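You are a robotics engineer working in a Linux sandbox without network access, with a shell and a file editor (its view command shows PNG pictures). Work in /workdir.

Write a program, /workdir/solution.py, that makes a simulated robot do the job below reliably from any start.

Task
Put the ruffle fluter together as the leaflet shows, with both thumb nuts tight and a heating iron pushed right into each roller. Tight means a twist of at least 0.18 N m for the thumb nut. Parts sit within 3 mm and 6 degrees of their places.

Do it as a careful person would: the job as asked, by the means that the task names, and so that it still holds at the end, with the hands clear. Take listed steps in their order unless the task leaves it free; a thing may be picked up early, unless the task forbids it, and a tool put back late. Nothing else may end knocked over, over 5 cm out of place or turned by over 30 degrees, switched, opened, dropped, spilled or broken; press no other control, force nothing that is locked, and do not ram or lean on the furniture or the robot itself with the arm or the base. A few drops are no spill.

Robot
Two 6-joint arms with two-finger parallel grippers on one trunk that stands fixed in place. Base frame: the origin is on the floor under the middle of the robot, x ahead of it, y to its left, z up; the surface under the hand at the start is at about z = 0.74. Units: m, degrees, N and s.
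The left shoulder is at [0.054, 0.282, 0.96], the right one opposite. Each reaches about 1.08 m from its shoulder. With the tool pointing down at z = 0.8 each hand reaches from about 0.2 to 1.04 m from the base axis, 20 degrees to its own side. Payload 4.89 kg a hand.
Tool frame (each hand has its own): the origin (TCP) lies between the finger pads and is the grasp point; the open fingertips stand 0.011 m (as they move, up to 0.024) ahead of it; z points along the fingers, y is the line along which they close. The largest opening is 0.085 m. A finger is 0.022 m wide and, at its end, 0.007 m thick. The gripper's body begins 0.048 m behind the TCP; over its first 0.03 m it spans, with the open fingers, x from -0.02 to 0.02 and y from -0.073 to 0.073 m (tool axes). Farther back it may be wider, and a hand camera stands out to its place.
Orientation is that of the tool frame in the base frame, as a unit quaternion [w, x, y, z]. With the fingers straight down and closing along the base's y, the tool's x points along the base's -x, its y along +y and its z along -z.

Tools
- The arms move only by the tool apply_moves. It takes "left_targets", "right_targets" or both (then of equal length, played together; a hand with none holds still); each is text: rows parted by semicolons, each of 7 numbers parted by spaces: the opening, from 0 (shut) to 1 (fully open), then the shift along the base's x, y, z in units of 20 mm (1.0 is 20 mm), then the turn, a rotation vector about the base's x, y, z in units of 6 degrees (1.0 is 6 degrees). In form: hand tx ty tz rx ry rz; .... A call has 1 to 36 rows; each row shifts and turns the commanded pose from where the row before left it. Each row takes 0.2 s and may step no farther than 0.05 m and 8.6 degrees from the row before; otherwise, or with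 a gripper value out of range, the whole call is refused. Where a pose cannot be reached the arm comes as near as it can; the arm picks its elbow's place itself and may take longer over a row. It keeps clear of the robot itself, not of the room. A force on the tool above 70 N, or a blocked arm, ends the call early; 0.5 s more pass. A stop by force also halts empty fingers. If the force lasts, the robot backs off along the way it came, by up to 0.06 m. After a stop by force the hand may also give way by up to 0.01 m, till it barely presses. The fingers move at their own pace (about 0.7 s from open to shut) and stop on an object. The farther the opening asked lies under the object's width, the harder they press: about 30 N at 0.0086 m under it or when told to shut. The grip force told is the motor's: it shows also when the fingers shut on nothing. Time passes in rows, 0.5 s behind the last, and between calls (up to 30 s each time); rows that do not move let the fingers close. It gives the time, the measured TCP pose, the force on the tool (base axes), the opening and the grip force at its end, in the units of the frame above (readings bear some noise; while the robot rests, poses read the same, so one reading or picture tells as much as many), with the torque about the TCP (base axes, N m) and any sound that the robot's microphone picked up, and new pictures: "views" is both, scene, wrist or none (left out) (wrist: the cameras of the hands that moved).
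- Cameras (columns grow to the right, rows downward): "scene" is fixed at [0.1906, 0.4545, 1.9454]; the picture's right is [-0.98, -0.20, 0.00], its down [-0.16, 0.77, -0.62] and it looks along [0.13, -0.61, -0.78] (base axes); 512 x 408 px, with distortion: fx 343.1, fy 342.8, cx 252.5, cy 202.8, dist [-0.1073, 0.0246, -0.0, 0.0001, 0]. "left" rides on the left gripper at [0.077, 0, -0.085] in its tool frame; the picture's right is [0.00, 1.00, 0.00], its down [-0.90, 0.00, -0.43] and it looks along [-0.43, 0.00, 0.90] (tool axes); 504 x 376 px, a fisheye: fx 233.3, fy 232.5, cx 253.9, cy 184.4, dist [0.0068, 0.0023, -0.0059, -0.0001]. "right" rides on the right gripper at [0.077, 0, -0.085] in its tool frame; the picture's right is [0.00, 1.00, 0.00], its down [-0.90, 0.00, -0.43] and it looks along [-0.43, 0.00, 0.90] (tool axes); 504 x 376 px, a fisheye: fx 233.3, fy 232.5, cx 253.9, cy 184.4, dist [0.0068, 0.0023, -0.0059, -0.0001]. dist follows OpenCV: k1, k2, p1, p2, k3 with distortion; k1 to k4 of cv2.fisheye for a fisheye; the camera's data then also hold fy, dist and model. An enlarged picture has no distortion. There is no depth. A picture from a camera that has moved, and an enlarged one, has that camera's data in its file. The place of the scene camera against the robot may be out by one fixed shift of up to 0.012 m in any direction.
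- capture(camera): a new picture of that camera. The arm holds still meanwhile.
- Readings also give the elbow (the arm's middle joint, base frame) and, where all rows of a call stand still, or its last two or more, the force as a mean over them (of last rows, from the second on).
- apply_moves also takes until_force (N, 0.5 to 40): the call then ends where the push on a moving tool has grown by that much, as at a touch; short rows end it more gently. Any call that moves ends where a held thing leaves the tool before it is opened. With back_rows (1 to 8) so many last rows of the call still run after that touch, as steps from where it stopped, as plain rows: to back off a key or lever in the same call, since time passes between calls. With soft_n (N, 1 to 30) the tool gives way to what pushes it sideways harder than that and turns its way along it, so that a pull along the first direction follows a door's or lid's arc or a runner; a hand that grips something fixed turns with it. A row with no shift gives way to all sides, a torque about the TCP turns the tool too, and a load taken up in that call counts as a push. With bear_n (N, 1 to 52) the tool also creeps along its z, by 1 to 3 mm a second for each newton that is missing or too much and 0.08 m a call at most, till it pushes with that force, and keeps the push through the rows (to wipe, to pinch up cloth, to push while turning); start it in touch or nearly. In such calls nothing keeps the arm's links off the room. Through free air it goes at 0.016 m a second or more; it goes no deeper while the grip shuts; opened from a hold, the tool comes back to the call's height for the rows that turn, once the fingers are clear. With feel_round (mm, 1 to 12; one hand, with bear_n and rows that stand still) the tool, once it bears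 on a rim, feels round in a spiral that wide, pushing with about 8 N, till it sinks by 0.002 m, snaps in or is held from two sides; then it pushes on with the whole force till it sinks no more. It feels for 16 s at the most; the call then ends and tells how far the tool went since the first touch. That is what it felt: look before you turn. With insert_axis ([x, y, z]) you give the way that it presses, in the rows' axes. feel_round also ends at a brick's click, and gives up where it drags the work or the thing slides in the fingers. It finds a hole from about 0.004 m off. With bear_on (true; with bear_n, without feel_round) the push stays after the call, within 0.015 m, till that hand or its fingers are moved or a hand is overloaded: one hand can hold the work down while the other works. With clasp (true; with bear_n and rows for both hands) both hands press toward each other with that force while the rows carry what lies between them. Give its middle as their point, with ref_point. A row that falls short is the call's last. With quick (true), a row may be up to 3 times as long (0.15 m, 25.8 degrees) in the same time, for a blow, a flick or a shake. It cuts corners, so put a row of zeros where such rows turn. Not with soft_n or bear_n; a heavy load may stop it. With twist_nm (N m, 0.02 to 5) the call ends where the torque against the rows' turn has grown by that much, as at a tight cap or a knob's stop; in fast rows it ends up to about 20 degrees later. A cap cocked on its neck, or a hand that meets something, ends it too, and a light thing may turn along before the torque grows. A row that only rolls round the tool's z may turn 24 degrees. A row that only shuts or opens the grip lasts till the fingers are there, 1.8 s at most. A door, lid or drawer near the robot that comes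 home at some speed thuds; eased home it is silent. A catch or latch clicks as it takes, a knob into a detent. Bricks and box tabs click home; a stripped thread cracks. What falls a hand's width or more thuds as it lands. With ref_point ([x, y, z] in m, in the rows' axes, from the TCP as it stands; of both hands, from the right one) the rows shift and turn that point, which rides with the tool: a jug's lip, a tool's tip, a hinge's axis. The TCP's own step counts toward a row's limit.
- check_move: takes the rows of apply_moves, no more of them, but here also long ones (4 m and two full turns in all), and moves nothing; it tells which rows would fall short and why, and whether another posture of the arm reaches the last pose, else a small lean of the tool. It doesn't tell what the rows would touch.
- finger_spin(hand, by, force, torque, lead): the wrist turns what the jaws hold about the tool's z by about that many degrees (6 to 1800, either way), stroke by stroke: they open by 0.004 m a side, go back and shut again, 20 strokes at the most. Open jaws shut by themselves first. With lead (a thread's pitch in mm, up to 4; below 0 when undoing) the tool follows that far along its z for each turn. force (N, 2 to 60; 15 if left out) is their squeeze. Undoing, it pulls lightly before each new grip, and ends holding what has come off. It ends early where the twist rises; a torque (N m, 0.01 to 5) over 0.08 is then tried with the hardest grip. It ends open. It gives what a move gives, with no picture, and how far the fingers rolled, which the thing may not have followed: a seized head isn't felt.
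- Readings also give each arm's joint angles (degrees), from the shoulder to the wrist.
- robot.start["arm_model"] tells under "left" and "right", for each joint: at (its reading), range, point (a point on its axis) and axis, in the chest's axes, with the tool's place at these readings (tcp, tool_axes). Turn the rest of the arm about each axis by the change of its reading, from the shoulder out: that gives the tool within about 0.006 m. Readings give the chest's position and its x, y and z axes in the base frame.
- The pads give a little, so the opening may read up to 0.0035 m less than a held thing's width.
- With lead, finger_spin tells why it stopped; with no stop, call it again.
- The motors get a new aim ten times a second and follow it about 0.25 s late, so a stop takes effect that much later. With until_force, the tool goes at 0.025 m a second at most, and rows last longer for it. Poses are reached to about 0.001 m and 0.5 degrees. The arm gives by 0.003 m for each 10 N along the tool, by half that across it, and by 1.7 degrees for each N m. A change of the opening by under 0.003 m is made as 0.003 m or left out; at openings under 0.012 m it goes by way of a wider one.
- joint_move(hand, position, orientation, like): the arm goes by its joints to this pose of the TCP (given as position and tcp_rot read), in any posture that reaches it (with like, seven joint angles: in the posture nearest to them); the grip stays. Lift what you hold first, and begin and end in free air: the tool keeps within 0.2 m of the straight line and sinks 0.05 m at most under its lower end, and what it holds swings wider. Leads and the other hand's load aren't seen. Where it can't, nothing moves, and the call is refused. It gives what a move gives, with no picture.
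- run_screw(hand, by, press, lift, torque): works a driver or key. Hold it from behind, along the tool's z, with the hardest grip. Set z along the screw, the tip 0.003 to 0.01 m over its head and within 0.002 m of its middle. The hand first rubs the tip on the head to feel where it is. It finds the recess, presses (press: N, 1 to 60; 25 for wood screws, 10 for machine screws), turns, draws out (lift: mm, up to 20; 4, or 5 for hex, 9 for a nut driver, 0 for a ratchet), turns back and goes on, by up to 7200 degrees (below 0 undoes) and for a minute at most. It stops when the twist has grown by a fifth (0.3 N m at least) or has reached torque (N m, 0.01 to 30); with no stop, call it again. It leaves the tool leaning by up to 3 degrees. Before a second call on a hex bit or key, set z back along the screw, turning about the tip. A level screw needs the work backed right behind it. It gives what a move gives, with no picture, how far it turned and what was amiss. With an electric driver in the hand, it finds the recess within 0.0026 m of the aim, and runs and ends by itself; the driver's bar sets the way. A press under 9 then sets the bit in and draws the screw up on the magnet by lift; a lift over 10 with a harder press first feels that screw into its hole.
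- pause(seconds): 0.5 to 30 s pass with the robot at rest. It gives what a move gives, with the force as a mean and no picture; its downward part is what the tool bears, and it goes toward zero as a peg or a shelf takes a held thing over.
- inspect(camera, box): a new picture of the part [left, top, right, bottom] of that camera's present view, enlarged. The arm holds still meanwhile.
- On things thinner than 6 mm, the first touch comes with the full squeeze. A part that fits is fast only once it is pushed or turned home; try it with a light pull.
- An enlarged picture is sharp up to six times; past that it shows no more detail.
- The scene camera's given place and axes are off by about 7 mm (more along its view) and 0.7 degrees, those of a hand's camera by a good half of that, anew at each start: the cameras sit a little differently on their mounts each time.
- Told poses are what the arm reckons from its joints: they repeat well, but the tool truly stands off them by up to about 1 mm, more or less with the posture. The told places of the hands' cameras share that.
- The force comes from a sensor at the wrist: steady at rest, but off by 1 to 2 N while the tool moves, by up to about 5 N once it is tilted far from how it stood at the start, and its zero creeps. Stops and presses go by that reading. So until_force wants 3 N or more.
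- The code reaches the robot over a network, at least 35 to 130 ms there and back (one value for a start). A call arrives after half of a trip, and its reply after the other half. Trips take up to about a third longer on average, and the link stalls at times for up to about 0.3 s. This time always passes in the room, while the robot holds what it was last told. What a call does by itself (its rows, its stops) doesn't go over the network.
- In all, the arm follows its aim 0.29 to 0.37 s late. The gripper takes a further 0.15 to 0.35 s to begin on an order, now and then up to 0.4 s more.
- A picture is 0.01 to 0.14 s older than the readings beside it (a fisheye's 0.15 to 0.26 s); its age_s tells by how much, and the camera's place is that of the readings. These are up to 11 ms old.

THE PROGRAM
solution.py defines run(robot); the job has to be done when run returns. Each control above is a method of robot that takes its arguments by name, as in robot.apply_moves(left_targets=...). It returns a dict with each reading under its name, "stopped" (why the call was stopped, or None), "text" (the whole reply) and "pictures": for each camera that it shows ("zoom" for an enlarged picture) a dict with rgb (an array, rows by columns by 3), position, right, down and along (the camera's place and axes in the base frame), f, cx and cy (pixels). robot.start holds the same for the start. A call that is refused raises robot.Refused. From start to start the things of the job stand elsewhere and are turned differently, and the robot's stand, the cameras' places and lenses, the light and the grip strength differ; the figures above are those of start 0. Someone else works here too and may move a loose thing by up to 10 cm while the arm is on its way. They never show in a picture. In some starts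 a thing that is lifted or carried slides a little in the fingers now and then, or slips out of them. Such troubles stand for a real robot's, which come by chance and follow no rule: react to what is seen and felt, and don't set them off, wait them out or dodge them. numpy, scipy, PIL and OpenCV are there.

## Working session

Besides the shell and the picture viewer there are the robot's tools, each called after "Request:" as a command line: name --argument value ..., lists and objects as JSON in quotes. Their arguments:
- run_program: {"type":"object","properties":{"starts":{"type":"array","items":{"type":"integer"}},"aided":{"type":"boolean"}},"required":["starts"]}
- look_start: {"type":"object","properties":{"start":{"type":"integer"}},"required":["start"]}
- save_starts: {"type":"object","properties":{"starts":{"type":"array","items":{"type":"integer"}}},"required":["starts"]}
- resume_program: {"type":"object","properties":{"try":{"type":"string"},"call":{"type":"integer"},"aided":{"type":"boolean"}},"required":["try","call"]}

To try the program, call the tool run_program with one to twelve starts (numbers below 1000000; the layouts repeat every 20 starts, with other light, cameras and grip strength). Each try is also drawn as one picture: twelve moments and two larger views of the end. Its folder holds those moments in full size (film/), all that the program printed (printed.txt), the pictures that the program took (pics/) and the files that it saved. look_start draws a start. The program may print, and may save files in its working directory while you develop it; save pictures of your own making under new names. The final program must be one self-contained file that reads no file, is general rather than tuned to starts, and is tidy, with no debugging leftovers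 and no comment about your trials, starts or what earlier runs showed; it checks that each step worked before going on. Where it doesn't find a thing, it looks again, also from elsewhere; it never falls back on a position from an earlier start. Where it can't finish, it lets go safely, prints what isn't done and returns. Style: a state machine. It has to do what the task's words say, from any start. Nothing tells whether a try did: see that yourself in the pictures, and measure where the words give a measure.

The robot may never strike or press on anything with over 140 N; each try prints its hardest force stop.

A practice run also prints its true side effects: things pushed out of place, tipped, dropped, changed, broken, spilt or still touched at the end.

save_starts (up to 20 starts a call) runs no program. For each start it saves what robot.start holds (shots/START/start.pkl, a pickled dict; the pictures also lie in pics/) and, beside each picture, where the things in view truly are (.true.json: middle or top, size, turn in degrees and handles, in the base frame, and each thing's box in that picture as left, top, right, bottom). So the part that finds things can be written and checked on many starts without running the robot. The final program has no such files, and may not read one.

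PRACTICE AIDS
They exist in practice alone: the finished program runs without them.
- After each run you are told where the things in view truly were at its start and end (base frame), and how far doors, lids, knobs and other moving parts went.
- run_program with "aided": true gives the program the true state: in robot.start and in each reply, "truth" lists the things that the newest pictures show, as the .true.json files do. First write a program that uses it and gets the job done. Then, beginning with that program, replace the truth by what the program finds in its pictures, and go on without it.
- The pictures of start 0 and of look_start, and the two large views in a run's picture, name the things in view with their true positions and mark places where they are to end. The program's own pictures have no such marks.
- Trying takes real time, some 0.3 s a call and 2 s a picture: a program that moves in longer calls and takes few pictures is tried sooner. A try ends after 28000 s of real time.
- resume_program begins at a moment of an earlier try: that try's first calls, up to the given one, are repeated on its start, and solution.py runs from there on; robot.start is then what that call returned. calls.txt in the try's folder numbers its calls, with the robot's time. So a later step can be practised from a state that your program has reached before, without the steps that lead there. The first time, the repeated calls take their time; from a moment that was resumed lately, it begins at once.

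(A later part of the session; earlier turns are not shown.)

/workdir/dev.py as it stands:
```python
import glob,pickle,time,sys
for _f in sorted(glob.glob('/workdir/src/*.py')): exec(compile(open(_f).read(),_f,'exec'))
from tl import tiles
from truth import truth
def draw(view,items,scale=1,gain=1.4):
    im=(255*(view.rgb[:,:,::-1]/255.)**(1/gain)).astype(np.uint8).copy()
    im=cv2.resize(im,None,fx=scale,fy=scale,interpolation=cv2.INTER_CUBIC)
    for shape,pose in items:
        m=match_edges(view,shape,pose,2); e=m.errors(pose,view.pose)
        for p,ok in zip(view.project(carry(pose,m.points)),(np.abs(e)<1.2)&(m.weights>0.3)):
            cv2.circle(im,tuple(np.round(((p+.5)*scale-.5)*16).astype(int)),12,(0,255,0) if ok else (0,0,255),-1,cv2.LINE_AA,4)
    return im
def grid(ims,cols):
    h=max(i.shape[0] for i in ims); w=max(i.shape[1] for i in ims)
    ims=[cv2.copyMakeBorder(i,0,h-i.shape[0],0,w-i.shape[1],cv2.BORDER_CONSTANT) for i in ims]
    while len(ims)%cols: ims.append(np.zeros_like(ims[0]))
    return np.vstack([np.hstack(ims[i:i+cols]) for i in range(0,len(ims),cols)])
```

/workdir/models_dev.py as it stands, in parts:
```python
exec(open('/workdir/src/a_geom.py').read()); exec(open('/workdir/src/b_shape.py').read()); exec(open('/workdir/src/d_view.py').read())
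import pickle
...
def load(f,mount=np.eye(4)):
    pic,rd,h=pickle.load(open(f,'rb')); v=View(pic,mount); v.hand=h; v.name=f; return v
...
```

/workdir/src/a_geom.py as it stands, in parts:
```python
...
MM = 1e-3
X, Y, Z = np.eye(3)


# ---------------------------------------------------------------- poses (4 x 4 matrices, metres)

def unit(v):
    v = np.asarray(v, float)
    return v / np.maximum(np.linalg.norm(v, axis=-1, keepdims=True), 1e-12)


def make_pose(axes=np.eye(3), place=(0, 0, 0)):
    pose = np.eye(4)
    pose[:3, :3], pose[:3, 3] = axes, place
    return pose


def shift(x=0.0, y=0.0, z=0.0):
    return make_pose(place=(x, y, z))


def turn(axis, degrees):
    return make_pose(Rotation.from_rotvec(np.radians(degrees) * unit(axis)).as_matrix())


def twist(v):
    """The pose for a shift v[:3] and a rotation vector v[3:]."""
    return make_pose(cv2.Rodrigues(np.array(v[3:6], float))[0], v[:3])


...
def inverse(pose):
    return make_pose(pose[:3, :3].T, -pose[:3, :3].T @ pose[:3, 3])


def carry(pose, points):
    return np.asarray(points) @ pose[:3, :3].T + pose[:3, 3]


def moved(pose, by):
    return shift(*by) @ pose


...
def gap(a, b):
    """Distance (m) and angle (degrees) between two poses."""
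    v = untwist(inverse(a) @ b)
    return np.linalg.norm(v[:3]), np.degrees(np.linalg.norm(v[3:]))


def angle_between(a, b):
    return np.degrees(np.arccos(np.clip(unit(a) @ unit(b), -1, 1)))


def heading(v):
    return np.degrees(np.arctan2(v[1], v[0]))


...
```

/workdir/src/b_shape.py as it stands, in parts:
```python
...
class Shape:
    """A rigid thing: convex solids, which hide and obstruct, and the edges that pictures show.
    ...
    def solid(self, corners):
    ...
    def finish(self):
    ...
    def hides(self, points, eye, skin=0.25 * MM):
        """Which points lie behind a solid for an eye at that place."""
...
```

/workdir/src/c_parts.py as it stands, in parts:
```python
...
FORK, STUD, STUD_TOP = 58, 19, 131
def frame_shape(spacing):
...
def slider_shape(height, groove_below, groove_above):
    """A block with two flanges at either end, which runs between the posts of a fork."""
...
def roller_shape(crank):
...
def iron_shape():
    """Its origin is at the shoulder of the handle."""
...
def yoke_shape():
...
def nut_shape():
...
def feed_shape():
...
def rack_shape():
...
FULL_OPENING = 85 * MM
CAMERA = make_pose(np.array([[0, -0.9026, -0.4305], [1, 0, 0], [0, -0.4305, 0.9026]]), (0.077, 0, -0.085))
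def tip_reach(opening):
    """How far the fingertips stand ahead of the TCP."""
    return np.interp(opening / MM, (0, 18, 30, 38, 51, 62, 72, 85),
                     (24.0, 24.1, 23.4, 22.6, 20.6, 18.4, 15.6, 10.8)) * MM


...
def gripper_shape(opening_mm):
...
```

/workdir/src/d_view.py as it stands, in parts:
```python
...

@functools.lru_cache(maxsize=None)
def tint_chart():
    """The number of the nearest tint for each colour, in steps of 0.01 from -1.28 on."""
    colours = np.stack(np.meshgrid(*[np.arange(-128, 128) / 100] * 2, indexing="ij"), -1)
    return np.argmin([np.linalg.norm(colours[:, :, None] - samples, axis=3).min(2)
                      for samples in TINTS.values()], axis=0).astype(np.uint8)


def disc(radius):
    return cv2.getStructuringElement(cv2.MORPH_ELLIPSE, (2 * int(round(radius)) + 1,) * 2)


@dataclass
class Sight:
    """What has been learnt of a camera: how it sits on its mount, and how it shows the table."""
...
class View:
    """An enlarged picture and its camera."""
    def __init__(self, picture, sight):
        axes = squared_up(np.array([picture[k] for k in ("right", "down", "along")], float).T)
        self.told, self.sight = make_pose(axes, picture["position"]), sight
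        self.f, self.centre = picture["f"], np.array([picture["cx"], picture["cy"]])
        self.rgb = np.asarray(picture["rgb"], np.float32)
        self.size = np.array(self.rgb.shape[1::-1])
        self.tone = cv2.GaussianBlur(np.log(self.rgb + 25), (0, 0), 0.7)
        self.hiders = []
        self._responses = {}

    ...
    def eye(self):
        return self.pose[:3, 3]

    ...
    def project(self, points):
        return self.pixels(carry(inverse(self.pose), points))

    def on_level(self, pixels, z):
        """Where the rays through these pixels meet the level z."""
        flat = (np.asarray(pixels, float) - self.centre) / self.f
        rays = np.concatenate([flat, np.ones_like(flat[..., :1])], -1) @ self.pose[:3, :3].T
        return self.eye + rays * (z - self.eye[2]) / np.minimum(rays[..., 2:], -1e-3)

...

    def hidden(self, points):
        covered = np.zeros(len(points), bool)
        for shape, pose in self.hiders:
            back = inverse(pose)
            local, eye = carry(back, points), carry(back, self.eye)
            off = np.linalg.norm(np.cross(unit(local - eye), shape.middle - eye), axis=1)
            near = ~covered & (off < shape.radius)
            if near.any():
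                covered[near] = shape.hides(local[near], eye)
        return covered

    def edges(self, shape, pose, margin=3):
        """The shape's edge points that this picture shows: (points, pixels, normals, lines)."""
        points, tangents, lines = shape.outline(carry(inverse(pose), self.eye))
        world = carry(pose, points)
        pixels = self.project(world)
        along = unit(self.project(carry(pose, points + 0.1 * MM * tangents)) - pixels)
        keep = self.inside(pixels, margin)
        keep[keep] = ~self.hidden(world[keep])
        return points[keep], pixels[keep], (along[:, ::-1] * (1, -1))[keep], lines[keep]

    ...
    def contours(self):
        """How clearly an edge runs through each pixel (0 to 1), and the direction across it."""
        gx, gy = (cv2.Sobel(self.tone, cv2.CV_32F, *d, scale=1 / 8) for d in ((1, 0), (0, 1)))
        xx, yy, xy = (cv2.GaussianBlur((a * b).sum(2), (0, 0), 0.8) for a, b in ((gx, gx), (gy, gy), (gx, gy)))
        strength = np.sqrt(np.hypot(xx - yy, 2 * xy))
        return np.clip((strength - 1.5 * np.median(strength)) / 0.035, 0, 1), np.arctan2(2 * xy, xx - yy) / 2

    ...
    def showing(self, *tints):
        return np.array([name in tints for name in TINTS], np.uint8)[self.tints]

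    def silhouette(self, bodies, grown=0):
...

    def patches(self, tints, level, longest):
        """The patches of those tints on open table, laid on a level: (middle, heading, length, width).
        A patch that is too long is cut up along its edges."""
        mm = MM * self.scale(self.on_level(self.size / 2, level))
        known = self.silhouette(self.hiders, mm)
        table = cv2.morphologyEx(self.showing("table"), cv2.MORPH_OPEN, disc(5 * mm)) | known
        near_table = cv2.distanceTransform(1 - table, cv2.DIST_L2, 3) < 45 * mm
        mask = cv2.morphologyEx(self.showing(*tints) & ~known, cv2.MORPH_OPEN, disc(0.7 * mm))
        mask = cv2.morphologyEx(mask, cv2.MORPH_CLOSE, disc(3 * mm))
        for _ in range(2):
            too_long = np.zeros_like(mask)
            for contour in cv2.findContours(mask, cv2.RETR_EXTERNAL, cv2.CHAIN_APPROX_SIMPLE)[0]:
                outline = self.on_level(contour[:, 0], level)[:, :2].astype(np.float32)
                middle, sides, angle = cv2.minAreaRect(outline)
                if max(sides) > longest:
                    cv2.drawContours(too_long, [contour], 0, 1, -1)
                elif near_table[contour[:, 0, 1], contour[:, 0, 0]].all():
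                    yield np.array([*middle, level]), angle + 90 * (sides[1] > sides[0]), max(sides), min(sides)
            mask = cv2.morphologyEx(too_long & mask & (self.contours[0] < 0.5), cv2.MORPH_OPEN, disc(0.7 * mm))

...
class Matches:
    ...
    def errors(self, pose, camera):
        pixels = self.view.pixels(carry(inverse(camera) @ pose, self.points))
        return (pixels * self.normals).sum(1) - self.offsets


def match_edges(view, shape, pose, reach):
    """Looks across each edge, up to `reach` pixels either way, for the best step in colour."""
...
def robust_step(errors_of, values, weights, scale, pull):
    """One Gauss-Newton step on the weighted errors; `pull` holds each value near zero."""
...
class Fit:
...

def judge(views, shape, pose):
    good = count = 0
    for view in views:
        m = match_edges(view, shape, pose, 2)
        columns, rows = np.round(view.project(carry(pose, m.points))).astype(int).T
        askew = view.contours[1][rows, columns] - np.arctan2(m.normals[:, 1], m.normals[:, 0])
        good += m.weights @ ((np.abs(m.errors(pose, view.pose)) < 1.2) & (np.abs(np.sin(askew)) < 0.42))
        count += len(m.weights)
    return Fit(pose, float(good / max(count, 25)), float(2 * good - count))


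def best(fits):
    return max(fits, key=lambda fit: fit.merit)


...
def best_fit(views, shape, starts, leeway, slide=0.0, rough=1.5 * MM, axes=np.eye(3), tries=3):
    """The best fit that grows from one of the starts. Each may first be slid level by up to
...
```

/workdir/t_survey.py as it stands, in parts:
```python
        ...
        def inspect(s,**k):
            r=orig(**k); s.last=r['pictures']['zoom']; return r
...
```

View /workdir/v/a.png

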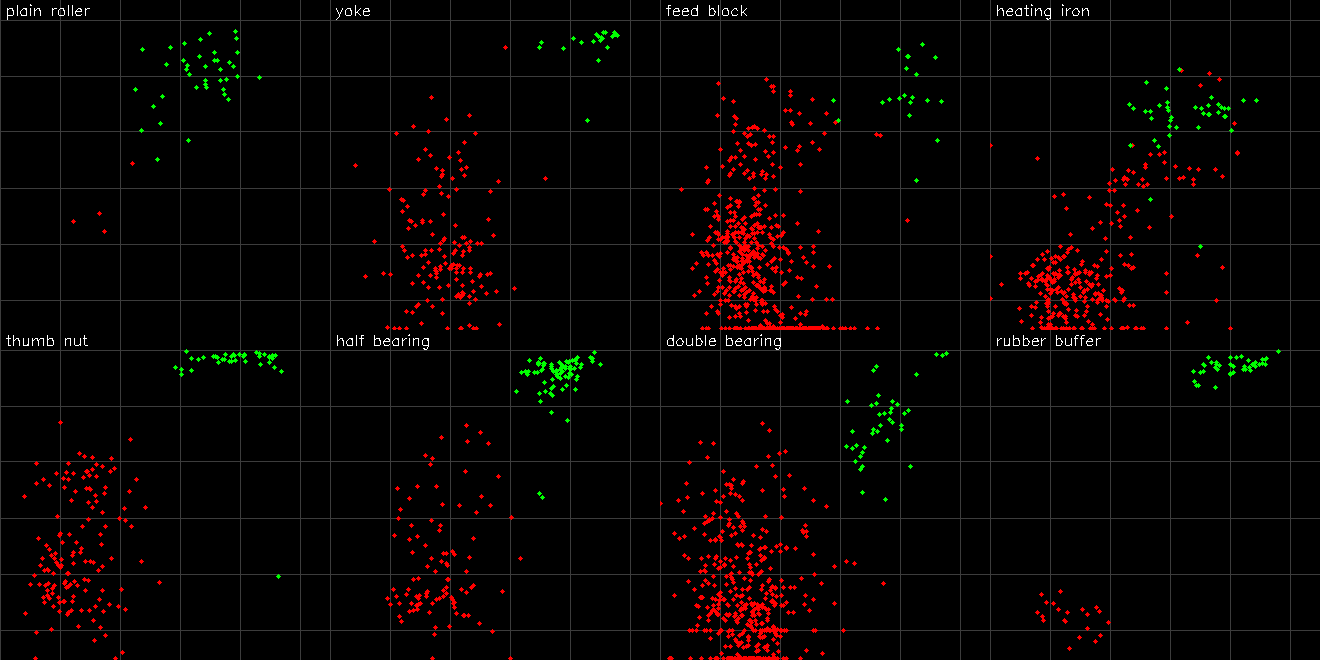

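```bash
cd /workdir
git init -q 2>/dev/null; printf 'runs\nshots\nv\npics\nstart0\n__pycache__\n' > .gitignore
cat > src/cc_kinds.py <<'E'
# ---------------------------------------------------------------- the parts and their order

@dataclass
class Grip:
    """A way to hold a part: the tool's pose in the part's axes."""
    tool: np.ndarray
    width: float
    cost: float


@dataclass(eq=False)
class Kind:
    name: str
    shape: Shape
    tints: tuple
    ups: tuple = (Z,)             # the part's directions that can point up at rest
    usual: int = 1                # so many of these are likely
    twins: tuple = (np.eye(4),)   # moves that leave the part as it was
    grips: tuple = ()

    def resting(self, up):
        """The part with that direction up, standing on the origin."""
        axis = np.cross(up, Z)
        pose = turn(axis if axis.any() else X, angle_between(up, Z)) @ shift(*-self.shape.middle)
        return moved(pose, (0, 0, -carry(pose, self.shape.hull)[:, 2].min()))


def grips_across(closings, width, centre, depths, cost=0.0):
    """Grips that close along those directions and come from all round. `depths` tell how far the
    fingertips pass the centre, the firmest first."""
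    grips = []
    for closing, angle, depth in itertools.product(closings, range(0, 360, 15), depths):
        approach = carry(turn(closing, angle), Z if abs(closing[2]) < 1e-6 else np.cross(X, closing))
        place = np.multiply(centre, MM) + approach * (depth * MM - tip_reach(width * MM))
        grips.append(Grip(make_pose(np.column_stack([np.cross(closing, approach), closing, approach]), place),
                          width * MM, cost + 0.25 * (depths[0] - depth)))
    return grips


def all_round(axis, step=15):
    return [turn(axis, angle) for angle in range(0, 360, step)]


def radial(axis):
    return [carry(spin, Y) for spin in all_round(axis)]


def slider_kind(name, tint, height, below, above):
    middle = (0, 0, height / 2)
    axes = (X, Y, Z) if below == above else (Z,)
    return Kind(name, slider_shape(height, below, above), (tint,),
                ups=(Z, X, Y) if below == above else (Z, -Z, X, Y), usual=1 if below == above else 2,
                twins=(np.eye(4), *(shift(z=height / 2 * MM) @ turn(axis, 180) @ shift(z=-height / 2 * MM)
                                    for axis in axes)),
                grips=grips_across((X, -X), 18.8, middle, (4.5, 2, 0, -3.5))
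                + grips_across((Y, -Y), 31.9, middle, (4.5, 2, 0), cost=1))


END_FOR_END = (np.eye(4), turn(Z, 180))
BARREL_GRIPS = grips_across(radial(X), 29, (0, 0, 0), (9, 6))

FRAME = Kind("frame", frame_shape(3), ("green",))
RACK = Kind("rack", rack_shape(), ("table",))
HALF = slider_kind("half bearing", "copper", 16, False, True)
DOUBLE = slider_kind("double bearing", "grey", 30, True, True)
BUFFER = slider_kind("rubber buffer", "red", 14, False, False)
CRANK = Kind("crank roller", roller_shape(True), ("brass",), grips=BARREL_GRIPS)
PLAIN = Kind("plain roller", roller_shape(False), ("brass",), grips=BARREL_GRIPS,
             twins=[flip @ spin for flip in END_FOR_END for spin in all_round(X)])
YOKE = Kind("yoke", yoke_shape(), ("green", "brass"), twins=END_FOR_END,
            grips=grips_across((Y, -Y), 14, (0, 0, 16.5), (5.5, 3.5)))
NUT = Kind("thumb nut", nut_shape(), ("brass",), ups=(Z, -Z, X), twins=all_round(Z),
           grips=grips_across(radial(Z), 25.4, (0, 0, 10), (5, 3)))
FEED = Kind("feed block", feed_shape(), ("brown", "grey", "brass"), ups=(Z, Y, X, -Z), twins=END_FOR_END,
            grips=grips_across((X, -X), 71.8, (0, 0, 27), (0, -4, -8))
            + grips_across((Y, -Y), 29.8, (0, 0, 27), (0, -4, -8), cost=1))
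IRON = Kind("heating iron", iron_shape(), ("grey",), twins=all_round(X),
            grips=grips_across(radial(X), 13.6, (-15, 0, 0), (7, 4, 1.5)))


@dataclass(eq=False)
class Step:
    """A part and its place in the fluter's axes."""
    name: str
    kind: Kind
    place: np.ndarray
    lead_in: float            # how far before its place the part is lined up
    may_slide: float = 0.0    # how far before its place it may be let go
    way_in: np.ndarray = field(default_factory=lambda: -Z)


def leaflet_steps():
    def at(x, y, z):
        return shift(x * MM, y * MM, z * MM)

    def pair(name, kind, y, z, lead_in, may_slide=0, spin=np.eye(4)):
        return [Step(f"{side} {name}", kind, at(x, y, z) @ spin, lead_in * MM, may_slide * MM)
                for side, x in (("left", -FORK), ("right", FORK))]

    return [
        *pair("lower half bearing", HALF, 0, 34, 102, 34),
        Step("crank roller", CRANK, at(0, 0, 49.8), 25 * MM),
        *pair("double bearing", DOUBLE, 0, 50, 86, 14),
        Step("plain roller", PLAIN, at(0, 0, 79.8), 25 * MM),
        *pair("upper half bearing", HALF, 0, 96, 56, 18, turn(X, 180)),
        *pair("rubber buffer", BUFFER, 0, 96, 40, 6),
        Step("yoke", YOKE, at(0, 0, 110), 27 * MM),
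        *pair("thumb nut", NUT, STUD, 117, 32),
        Step("feed block", FEED, at(0, -45, 12), 26 * MM),
        Step("lower heating iron", IRON, at(-72, 0, 49.8), 107 * MM, way_in=X),
        Step("upper heating iron", IRON, at(-72, 0, 79.8), 107 * MM, way_in=X),
    ]


E
python3 - <<'E'
p='/workdir/src/d_view.py'; s=open(p).read()
s=s.replace('''    def patches(self, tints, level, longest):
        """The patches of those tints on open table, laid on a level: (middle, heading, length, width).
        A patch that is too long is cut up along its edges."""
        mm = MM * self.scale(self.on_level(self.size / 2, level))
        known = self.silhouette(self.hiders, mm)
        table = cv2.morphologyEx(self.showing("table"), cv2.MORPH_OPEN, disc(5 * mm)) | known
        near_table = cv2.distanceTransform(1 - table, cv2.DIST_L2, 3) < 45 * mm
        mask = cv2.morphologyEx(self.showing(*tints) & ~known, cv2.MORPH_OPEN, disc(0.7 * mm))
''','''    def bare(self, level):
        """Where the picture shows bare table."""
        mm = MM * self.scale(self.on_level(self.size / 2, level))
        return cv2.morphologyEx(self.showing("table"), cv2.MORPH_OPEN, disc(5 * mm))

    def patches(self, tints, level, longest, known):
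        """The patches of those tints, other than the known bodies, that lie near bare table, laid on
        a level: (middle, heading, length, width). A patch that is too long is cut up along its edges."""
        mm = MM * self.scale(self.on_level(self.size / 2, level))
        near_table = cv2.distanceTransform(1 - (self.bare(level) | self.silhouette(self.hiders)),
                                           cv2.DIST_L2, 3) < 45 * mm
        mask = cv2.morphologyEx(self.showing(*tints) & ~self.silhouette(known, mm), cv2.MORPH_OPEN, disc(0.7 * mm))
''')
a=s.index('    def hidden'); b=s.index('    def edges')
s=s[:a]+s[b:]
s=s.replace("keep[keep] = ~self.hidden(world[keep])","keep[keep] = ~hidden(world[keep], self.eye, self.hiders)")
a=s.index('def judge'); b=s.index('def best(')
s=s[:a]+'''def judge(views, shape, pose):
    good = count = 0
    for view in views:
        tolerance = max(1.2, 0.3 * MM * view.scale(carry(pose, shape.middle)))
        m = match_edges(view, shape, pose, tolerance + 0.8)
        columns, rows = np.round(view.project(carry(pose, m.points))).astype(int).T
        askew = view.contours[1][rows, columns] - np.arctan2(m.normals[:, 1], m.normals[:, 0])
        good += m.weights @ ((np.abs(m.errors(pose, view.pose)) < tolerance) & (np.abs(np.sin(askew)) < 0.42))
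        count += len(m.weights)
    return Fit(pose, float(good / max(count, 25)), float(2 * good - count))


'''+s[b:]
s=s.rstrip('\n')+'''


def calibrate(views, frame):
    """Learns from pictures of the frame how their camera sits. Gives the frame's pose."""
    shape, sight = FRAME.shape, views[0].sight
    fits = [best_fit([v], shape, [frame], (3, 3, 4, 1, 1, 1), slide=12 * MM, rough=2.5 * MM) for v in views]
    found = [match_edges(v, shape, fit.pose, 2) for v, fit in zip(views, fits) if fit.share > 0.45]
    if len(found) < 3:
        raise Trouble("the frame does not show clearly enough to measure it")

    def frame_at(values):
        return frame @ twist((*values[6:9], 0, 0, values[9]))

    def errors_of(values):
        return np.concatenate([m.errors(frame_at(values), m.view.told @ twist(values[:6])) for m in found])

    values, weights = np.zeros(10), np.concatenate([m.weights for m in found])
    leeway = np.repeat((0.5 * MM, 0.001, 5 * MM, 0.02), (3, 3, 3, 1))
    for scale in (60, 20, 6, 3, 3):
        values = robust_step(errors_of, values, weights, scale, 2 / leeway)
    sight.mount = twist(values[:6])
    return frame_at(values)


'''
open(p,'w').write(s)
p='/workdir/src/b_shape.py'; s=open(p).read()
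s=s.rstrip('\n')+'''


def hidden(points, eye, bodies):
    """Which points lie behind one of the bodies, each a shape and its pose."""
    covered = np.zeros(len(points), bool)
    for shape, pose in bodies:
        back = inverse(pose)
        local, local_eye = carry(back, points), carry(back, eye)
        off = np.linalg.norm(np.cross(unit(local - local_eye), shape.middle - local_eye), axis=1)
        near = ~covered & (off < shape.radius)
        if near.any():
            covered[near] = shape.hides(local[near], local_eye)
    return covered


'''
open(p,'w').write(s)
p='/workdir/src/a_geom.py'; s=open(p).read()
s=s.replace('''X, Y, Z = np.eye(3)
''','''X, Y, Z = np.eye(3)


class Trouble(Exception):
    """A step did not go as meant; the job takes stock and tries again."""
''')
open(p,'w').write(s)
p='/workdir/src/c_parts.py'; s=open(p).read()
s=s.rstrip('\n')+'''


@functools.lru_cache(maxsize=None)
def joint_shape():
    """Room for a joint of the wrist."""
    shape = Shape(5)
    shape.solid([np.roll((0, a * 34, b * 55), k) for a in (-1, 1) for b in (-1, 1) for k in range(3)])
    return shape.finish()


'''
open(p,'w').write(s)
E
cat > src/e_arm.py <<'E'
# ---------------------------------------------------------------- arms

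DOWN = np.diag([-1.0, 1.0, -1.0])


def tool_axes(yaw, lean):
    """Fingers down, turned by yaw (degrees) and then leant by the rotation vector `lean`."""
    return Rotation.from_rotvec(lean).as_matrix() @ turn(Z, yaw)[:3, :3] @ DOWN


class Arm:
    """One arm with its gripper and camera."""

    LONGEST, SHORTEST, OFFSET, WRIST, HAND = 0.812, 0.2, 0.134, 0.1, 0.242

    def __init__(self, robot, side):
        self.robot, self.side = robot, side
        self.sign = 1 if side == "left" else -1
        self.base = np.add(robot.start["chest position"], robot.start["arm_model"][side]["point"][0])
        self.home = make_pose(DOWN, (0.42, self.sign * 0.58, 1.1))
        self.lens = robot.start["pictures"][side]
        self.sight = Sight()
        self.told_camera = CAMERA
        self.asked = FULL_OPENING
        self.still = False
        self.read(robot.start)

    def read(self, reply):
        w, x, y, z = reply[self.side + "_tcp_rot"]
        self.pose = make_pose(Rotation.from_quat([x, y, z, w]).as_matrix(), reply[self.side + "_position"])
        self.force = np.array(reply[self.side + "_force"])
        self.torque = np.array(reply[self.side + "_ft_torque"])
        self.opening = reply[self.side + "_grip_width"]
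        return reply

    def linkage(self, pose):
        """The middles of the two inner wrist joints, and the roll and bend (degrees), at a tool pose."""
        outer = pose[:3, 3] - self.HAND * pose[:3, 2]
        pan = np.radians(self.bearing(outer))
        across = np.array([-np.sin(pan), np.cos(pan), 0])
        forward = unit(np.cross(pose[:3, 2], across))
        middle = outer - self.WRIST * forward
        roll = np.degrees(np.arctan2(pose[:3, 1] @ forward, -pose[:3, 0] @ forward))
        return middle, middle + self.sign * self.OFFSET * across, roll, angle_between(pose[:3, 2], across) - 90

    def slack(self, pose):
        """How far (m) the pose lies inside the arm's range; negative if outside."""
        _, inner, roll, bend = self.linkage(pose)
        span = np.linalg.norm(inner - self.base)
        return min(self.LONGEST - span, span - self.SHORTEST, (170 - abs(roll)) * 2 * MM, (65 - abs(bend)) * 2 * MM)

    def bodies(self, pose, opening):
        """The gripper and the wrist at a tool pose."""
        return [(gripper_shape(round(min(opening, FULL_OPENING) / MM)), pose),
                *((joint_shape(), shift(*joint)) for joint in self.linkage(pose)[:2])]

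    def bearing(self, place):
        """The direction (degrees) in which the arm stretches to that place."""
        out = (np.asarray(place) - self.base)[:2]
        return heading(out) + self.sign * np.degrees(np.arcsin(min(1, self.OFFSET / np.linalg.norm(out))))

    def yaw_and_lean(self, pose):
        lean = unit(np.cross(-Z, pose[:3, 2])) * np.radians(angle_between(-Z, pose[:3, 2]))
        yaw = heading(-Rotation.from_rotvec(-lean).apply(pose[:3, 0]))
        roll = self.linkage(pose)[2]
        near = self.bearing(pose[:3, 3] - self.HAND * pose[:3, 2]) - roll
        return near + (yaw - near + 180) % 360 - 180, lean

    def way(self, start, end, step):
        """Poses from start to end on a straight line, turning so that the wrist stays in its range."""
        (yaw0, lean0), (yaw1, lean1) = self.yaw_and_lean(start), self.yaw_and_lean(end)
        degrees = abs(yaw1 - yaw0) + np.degrees(np.linalg.norm(lean1 - lean0))
        n = int(max(gap(start, end)[0] / step, degrees / 8)) + 1
        return [make_pose(tool_axes(yaw0 + s * (yaw1 - yaw0), lean0 + s * (lean1 - lean0)),
                          start[:3, 3] + s * (end[:3, 3] - start[:3, 3])) for s in np.arange(1, n + 1) / n]

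    def play(self, poses, **options):
        """Runs through the poses. Gives the reason if the robot stopped on the way."""
        rows, last = [], self.pose
        for pose in poses:
            spin = Rotation.from_matrix(pose[:3, :3] @ last[:3, :3].T).as_rotvec(degrees=True)
            row = (self.asked / FULL_OPENING, *(pose[:3, 3] - last[:3, 3]) / 0.02, *spin / 6)
            rows.append(" ".join(f"{v:.5f}" for v in row))
            last = pose
        self.still = False
        for first in range(0, len(rows), 36):
            targets = {self.side + "_targets": ";".join(rows[first:first + 36])}
            stopped = self.read(self.robot.apply_moves(**targets, **options))["stopped"]
            if stopped:
                return stopped
        return None

    def move(self, *waypoints, step=0.04, **options):
        poses, last = [], self.pose
        for waypoint in waypoints:
            poses += self.way(last, waypoint, step)
            last = waypoint
        return self.play(poses, **options)

    def go(self, *waypoints, step=0.04):
        """A move through free air."""
        stopped = self.move(*waypoints, step=step)
        if not stopped and gap(self.pose, waypoints[-1])[0] > 5 * MM:
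            stopped = self.move(waypoints[-1], step=step)
        if stopped:
            raise Trouble(f"the {self.side} hand was stopped: {stopped}")
        if gap(self.pose, waypoints[-1])[0] > 8 * MM:
            raise Trouble(f"the {self.side} hand fell short of its aim")

    def feel(self, pose, force):
        """A slow move that ends at a touch. Gives the reason if it ended early."""
        return self.move(pose, step=5 * MM, until_force=force)

    def trim(self, pose, within=0.4 * MM):
        """Goes to a pose close by and takes out the small error that the joints' friction leaves."""
        for _ in range(4):
            distance, angle = gap(self.pose, pose)
            if distance < within and angle < 0.3:
                return
            self.go(pose, step=0.01)

    def set_opening(self, opening):
        self.asked = float(np.clip(opening, 0, FULL_OPENING))
        self.play([self.pose] * 3)

    def rest(self):
        if not self.still:
            self.read(self.robot.pause(seconds=0.6))
            self.still = True

    def camera(self, pose):
        return pose @ self.told_camera @ self.sight.mount

    def look(self, point, radius):
        """An enlarged picture of the ball of that radius round the point."""
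        self.rest()
        local = carry(inverse(self.camera(self.pose)), point)
        off_axis = np.radians(angle_between(Z, local))
        centre = (self.lens["cx"], self.lens["cy"]) + self.lens["f"] * off_axis * unit(local[:2])
        half = max(42, self.lens["f"] * np.arctan(radius / np.linalg.norm(local)))
        size = np.array(self.lens["rgb"].shape[1::-1])
        centre = np.clip(centre, 40, size - 40)
        box = np.r_[np.maximum(centre - half, 0), np.minimum(centre + half, size)]
        reply = self.robot.inspect(camera=self.side, box=[int(round(v)) for v in box])
        view = View(reply["pictures"]["zoom"], self.sight)
        self.told_camera = make_pose(CAMERA[:3, :3], carry(inverse(self.pose), view.told[:3, 3]))
        view.gripper = self.bodies(self.pose, self.opening)[0]
        return view

    def viewpoint(self, point, distance, slant, azimuth=0):
        """The tool pose from which the camera sees the point from that distance, clear of the fingers,
        on a ray that leaves the vertical by `slant`, towards `azimuth` off the arm's own bearing."""
        facing = turn(Z, self.bearing(point) + azimuth)
        axes = (facing @ turn(Y, 9.5 - slant))[:3, :3] @ DOWN
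        return make_pose(axes, point - distance * carry(facing @ turn(Y, -slant), -Z) - axes @ CAMERA[:3, 3])


E
sed -i 's/^        self.hiders = \[\]$/        self.gripper, self.hiders = None, []/' src/d_view.py
cat > t8.py <<'E'
from dev import *
st=pickle.load(open('shots/0/start.pkl','rb'))
class R: start=st
for side in('left','right'):
    a=Arm(R,side)
    for yaw in(-160,-90,0,90,160):
        for lean in((0,0,0),(0.5,0,0),(0,0.6,0),(.5,-.5,0)):
            T=make_pose(tool_axes(yaw,lean),(0.6,0,0.8)); y,l=a.yaw_and_lean(T); print(side,yaw,lean,round(y),round(a.linkage(T)[2]),round(a.bearing(T[:3,3]-.242*T[:3,2])),end=' | ') if lean[0] and lean[1] or not any(lean) else 0
        print()
print([ (k.name,len(k.grips),len(k.shape.ribs)) for k in(FRAME,RACK,HALF,CRANK,YOKE,NUT,IRON)],len(gripper_shape(30).ribs))
E
python3 t8.py
```

```text
left -160 (0, 0, 0) -160 133 -27 | left -160 (0.5, -0.5, 0) -160 122 -40 | 
left -90 (0, 0, 0) -90 63 -27 | left -90 (0.5, -0.5, 0) -90 52 -40 | 
left 0 (0, 0, 0) 0 -27 -27 | left 0 (0.5, -0.5, 0) 0 -38 -40 | 
left 90 (0, 0, 0) 90 -117 -27 | left 90 (0.5, -0.5, 0) 90 -128 -40 | 
left 160 (0, 0, 0) -200 173 -27 | left 160 (0.5, -0.5, 0) -200 162 -40 | 
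right -160 (0, 0, 0) 200 -173 27 | right -160 (0.5, -0.5, 0) 200 -174 21 | 
right -90 (0, 0, 0) -90 117 27 | right -90 (0.5, -0.5, 0) -90 116 21 | 
right 0 (0, 0, 0) 0 27 27 | right 0 (0.5, -0.5, 0) 0 26 21 | 
right 90 (0, 0, 0) 90 -63 27 | right 90 (0.5, -0.5, 0) 90 -64 21 | 
right 160 (0, 0, 0) 160 -133 27 | right 160 (0.5, -0.5, 0) 160 -134 21 | 
[('frame', 0, 1076), ('rack', 0, 916), ('half bearing', 336, 154), ('crank roller', 1152, 588), ('yoke', 96, 224), ('thumb nut', 1152, 96), ('heating iron', 1728, 324)] 1592
```

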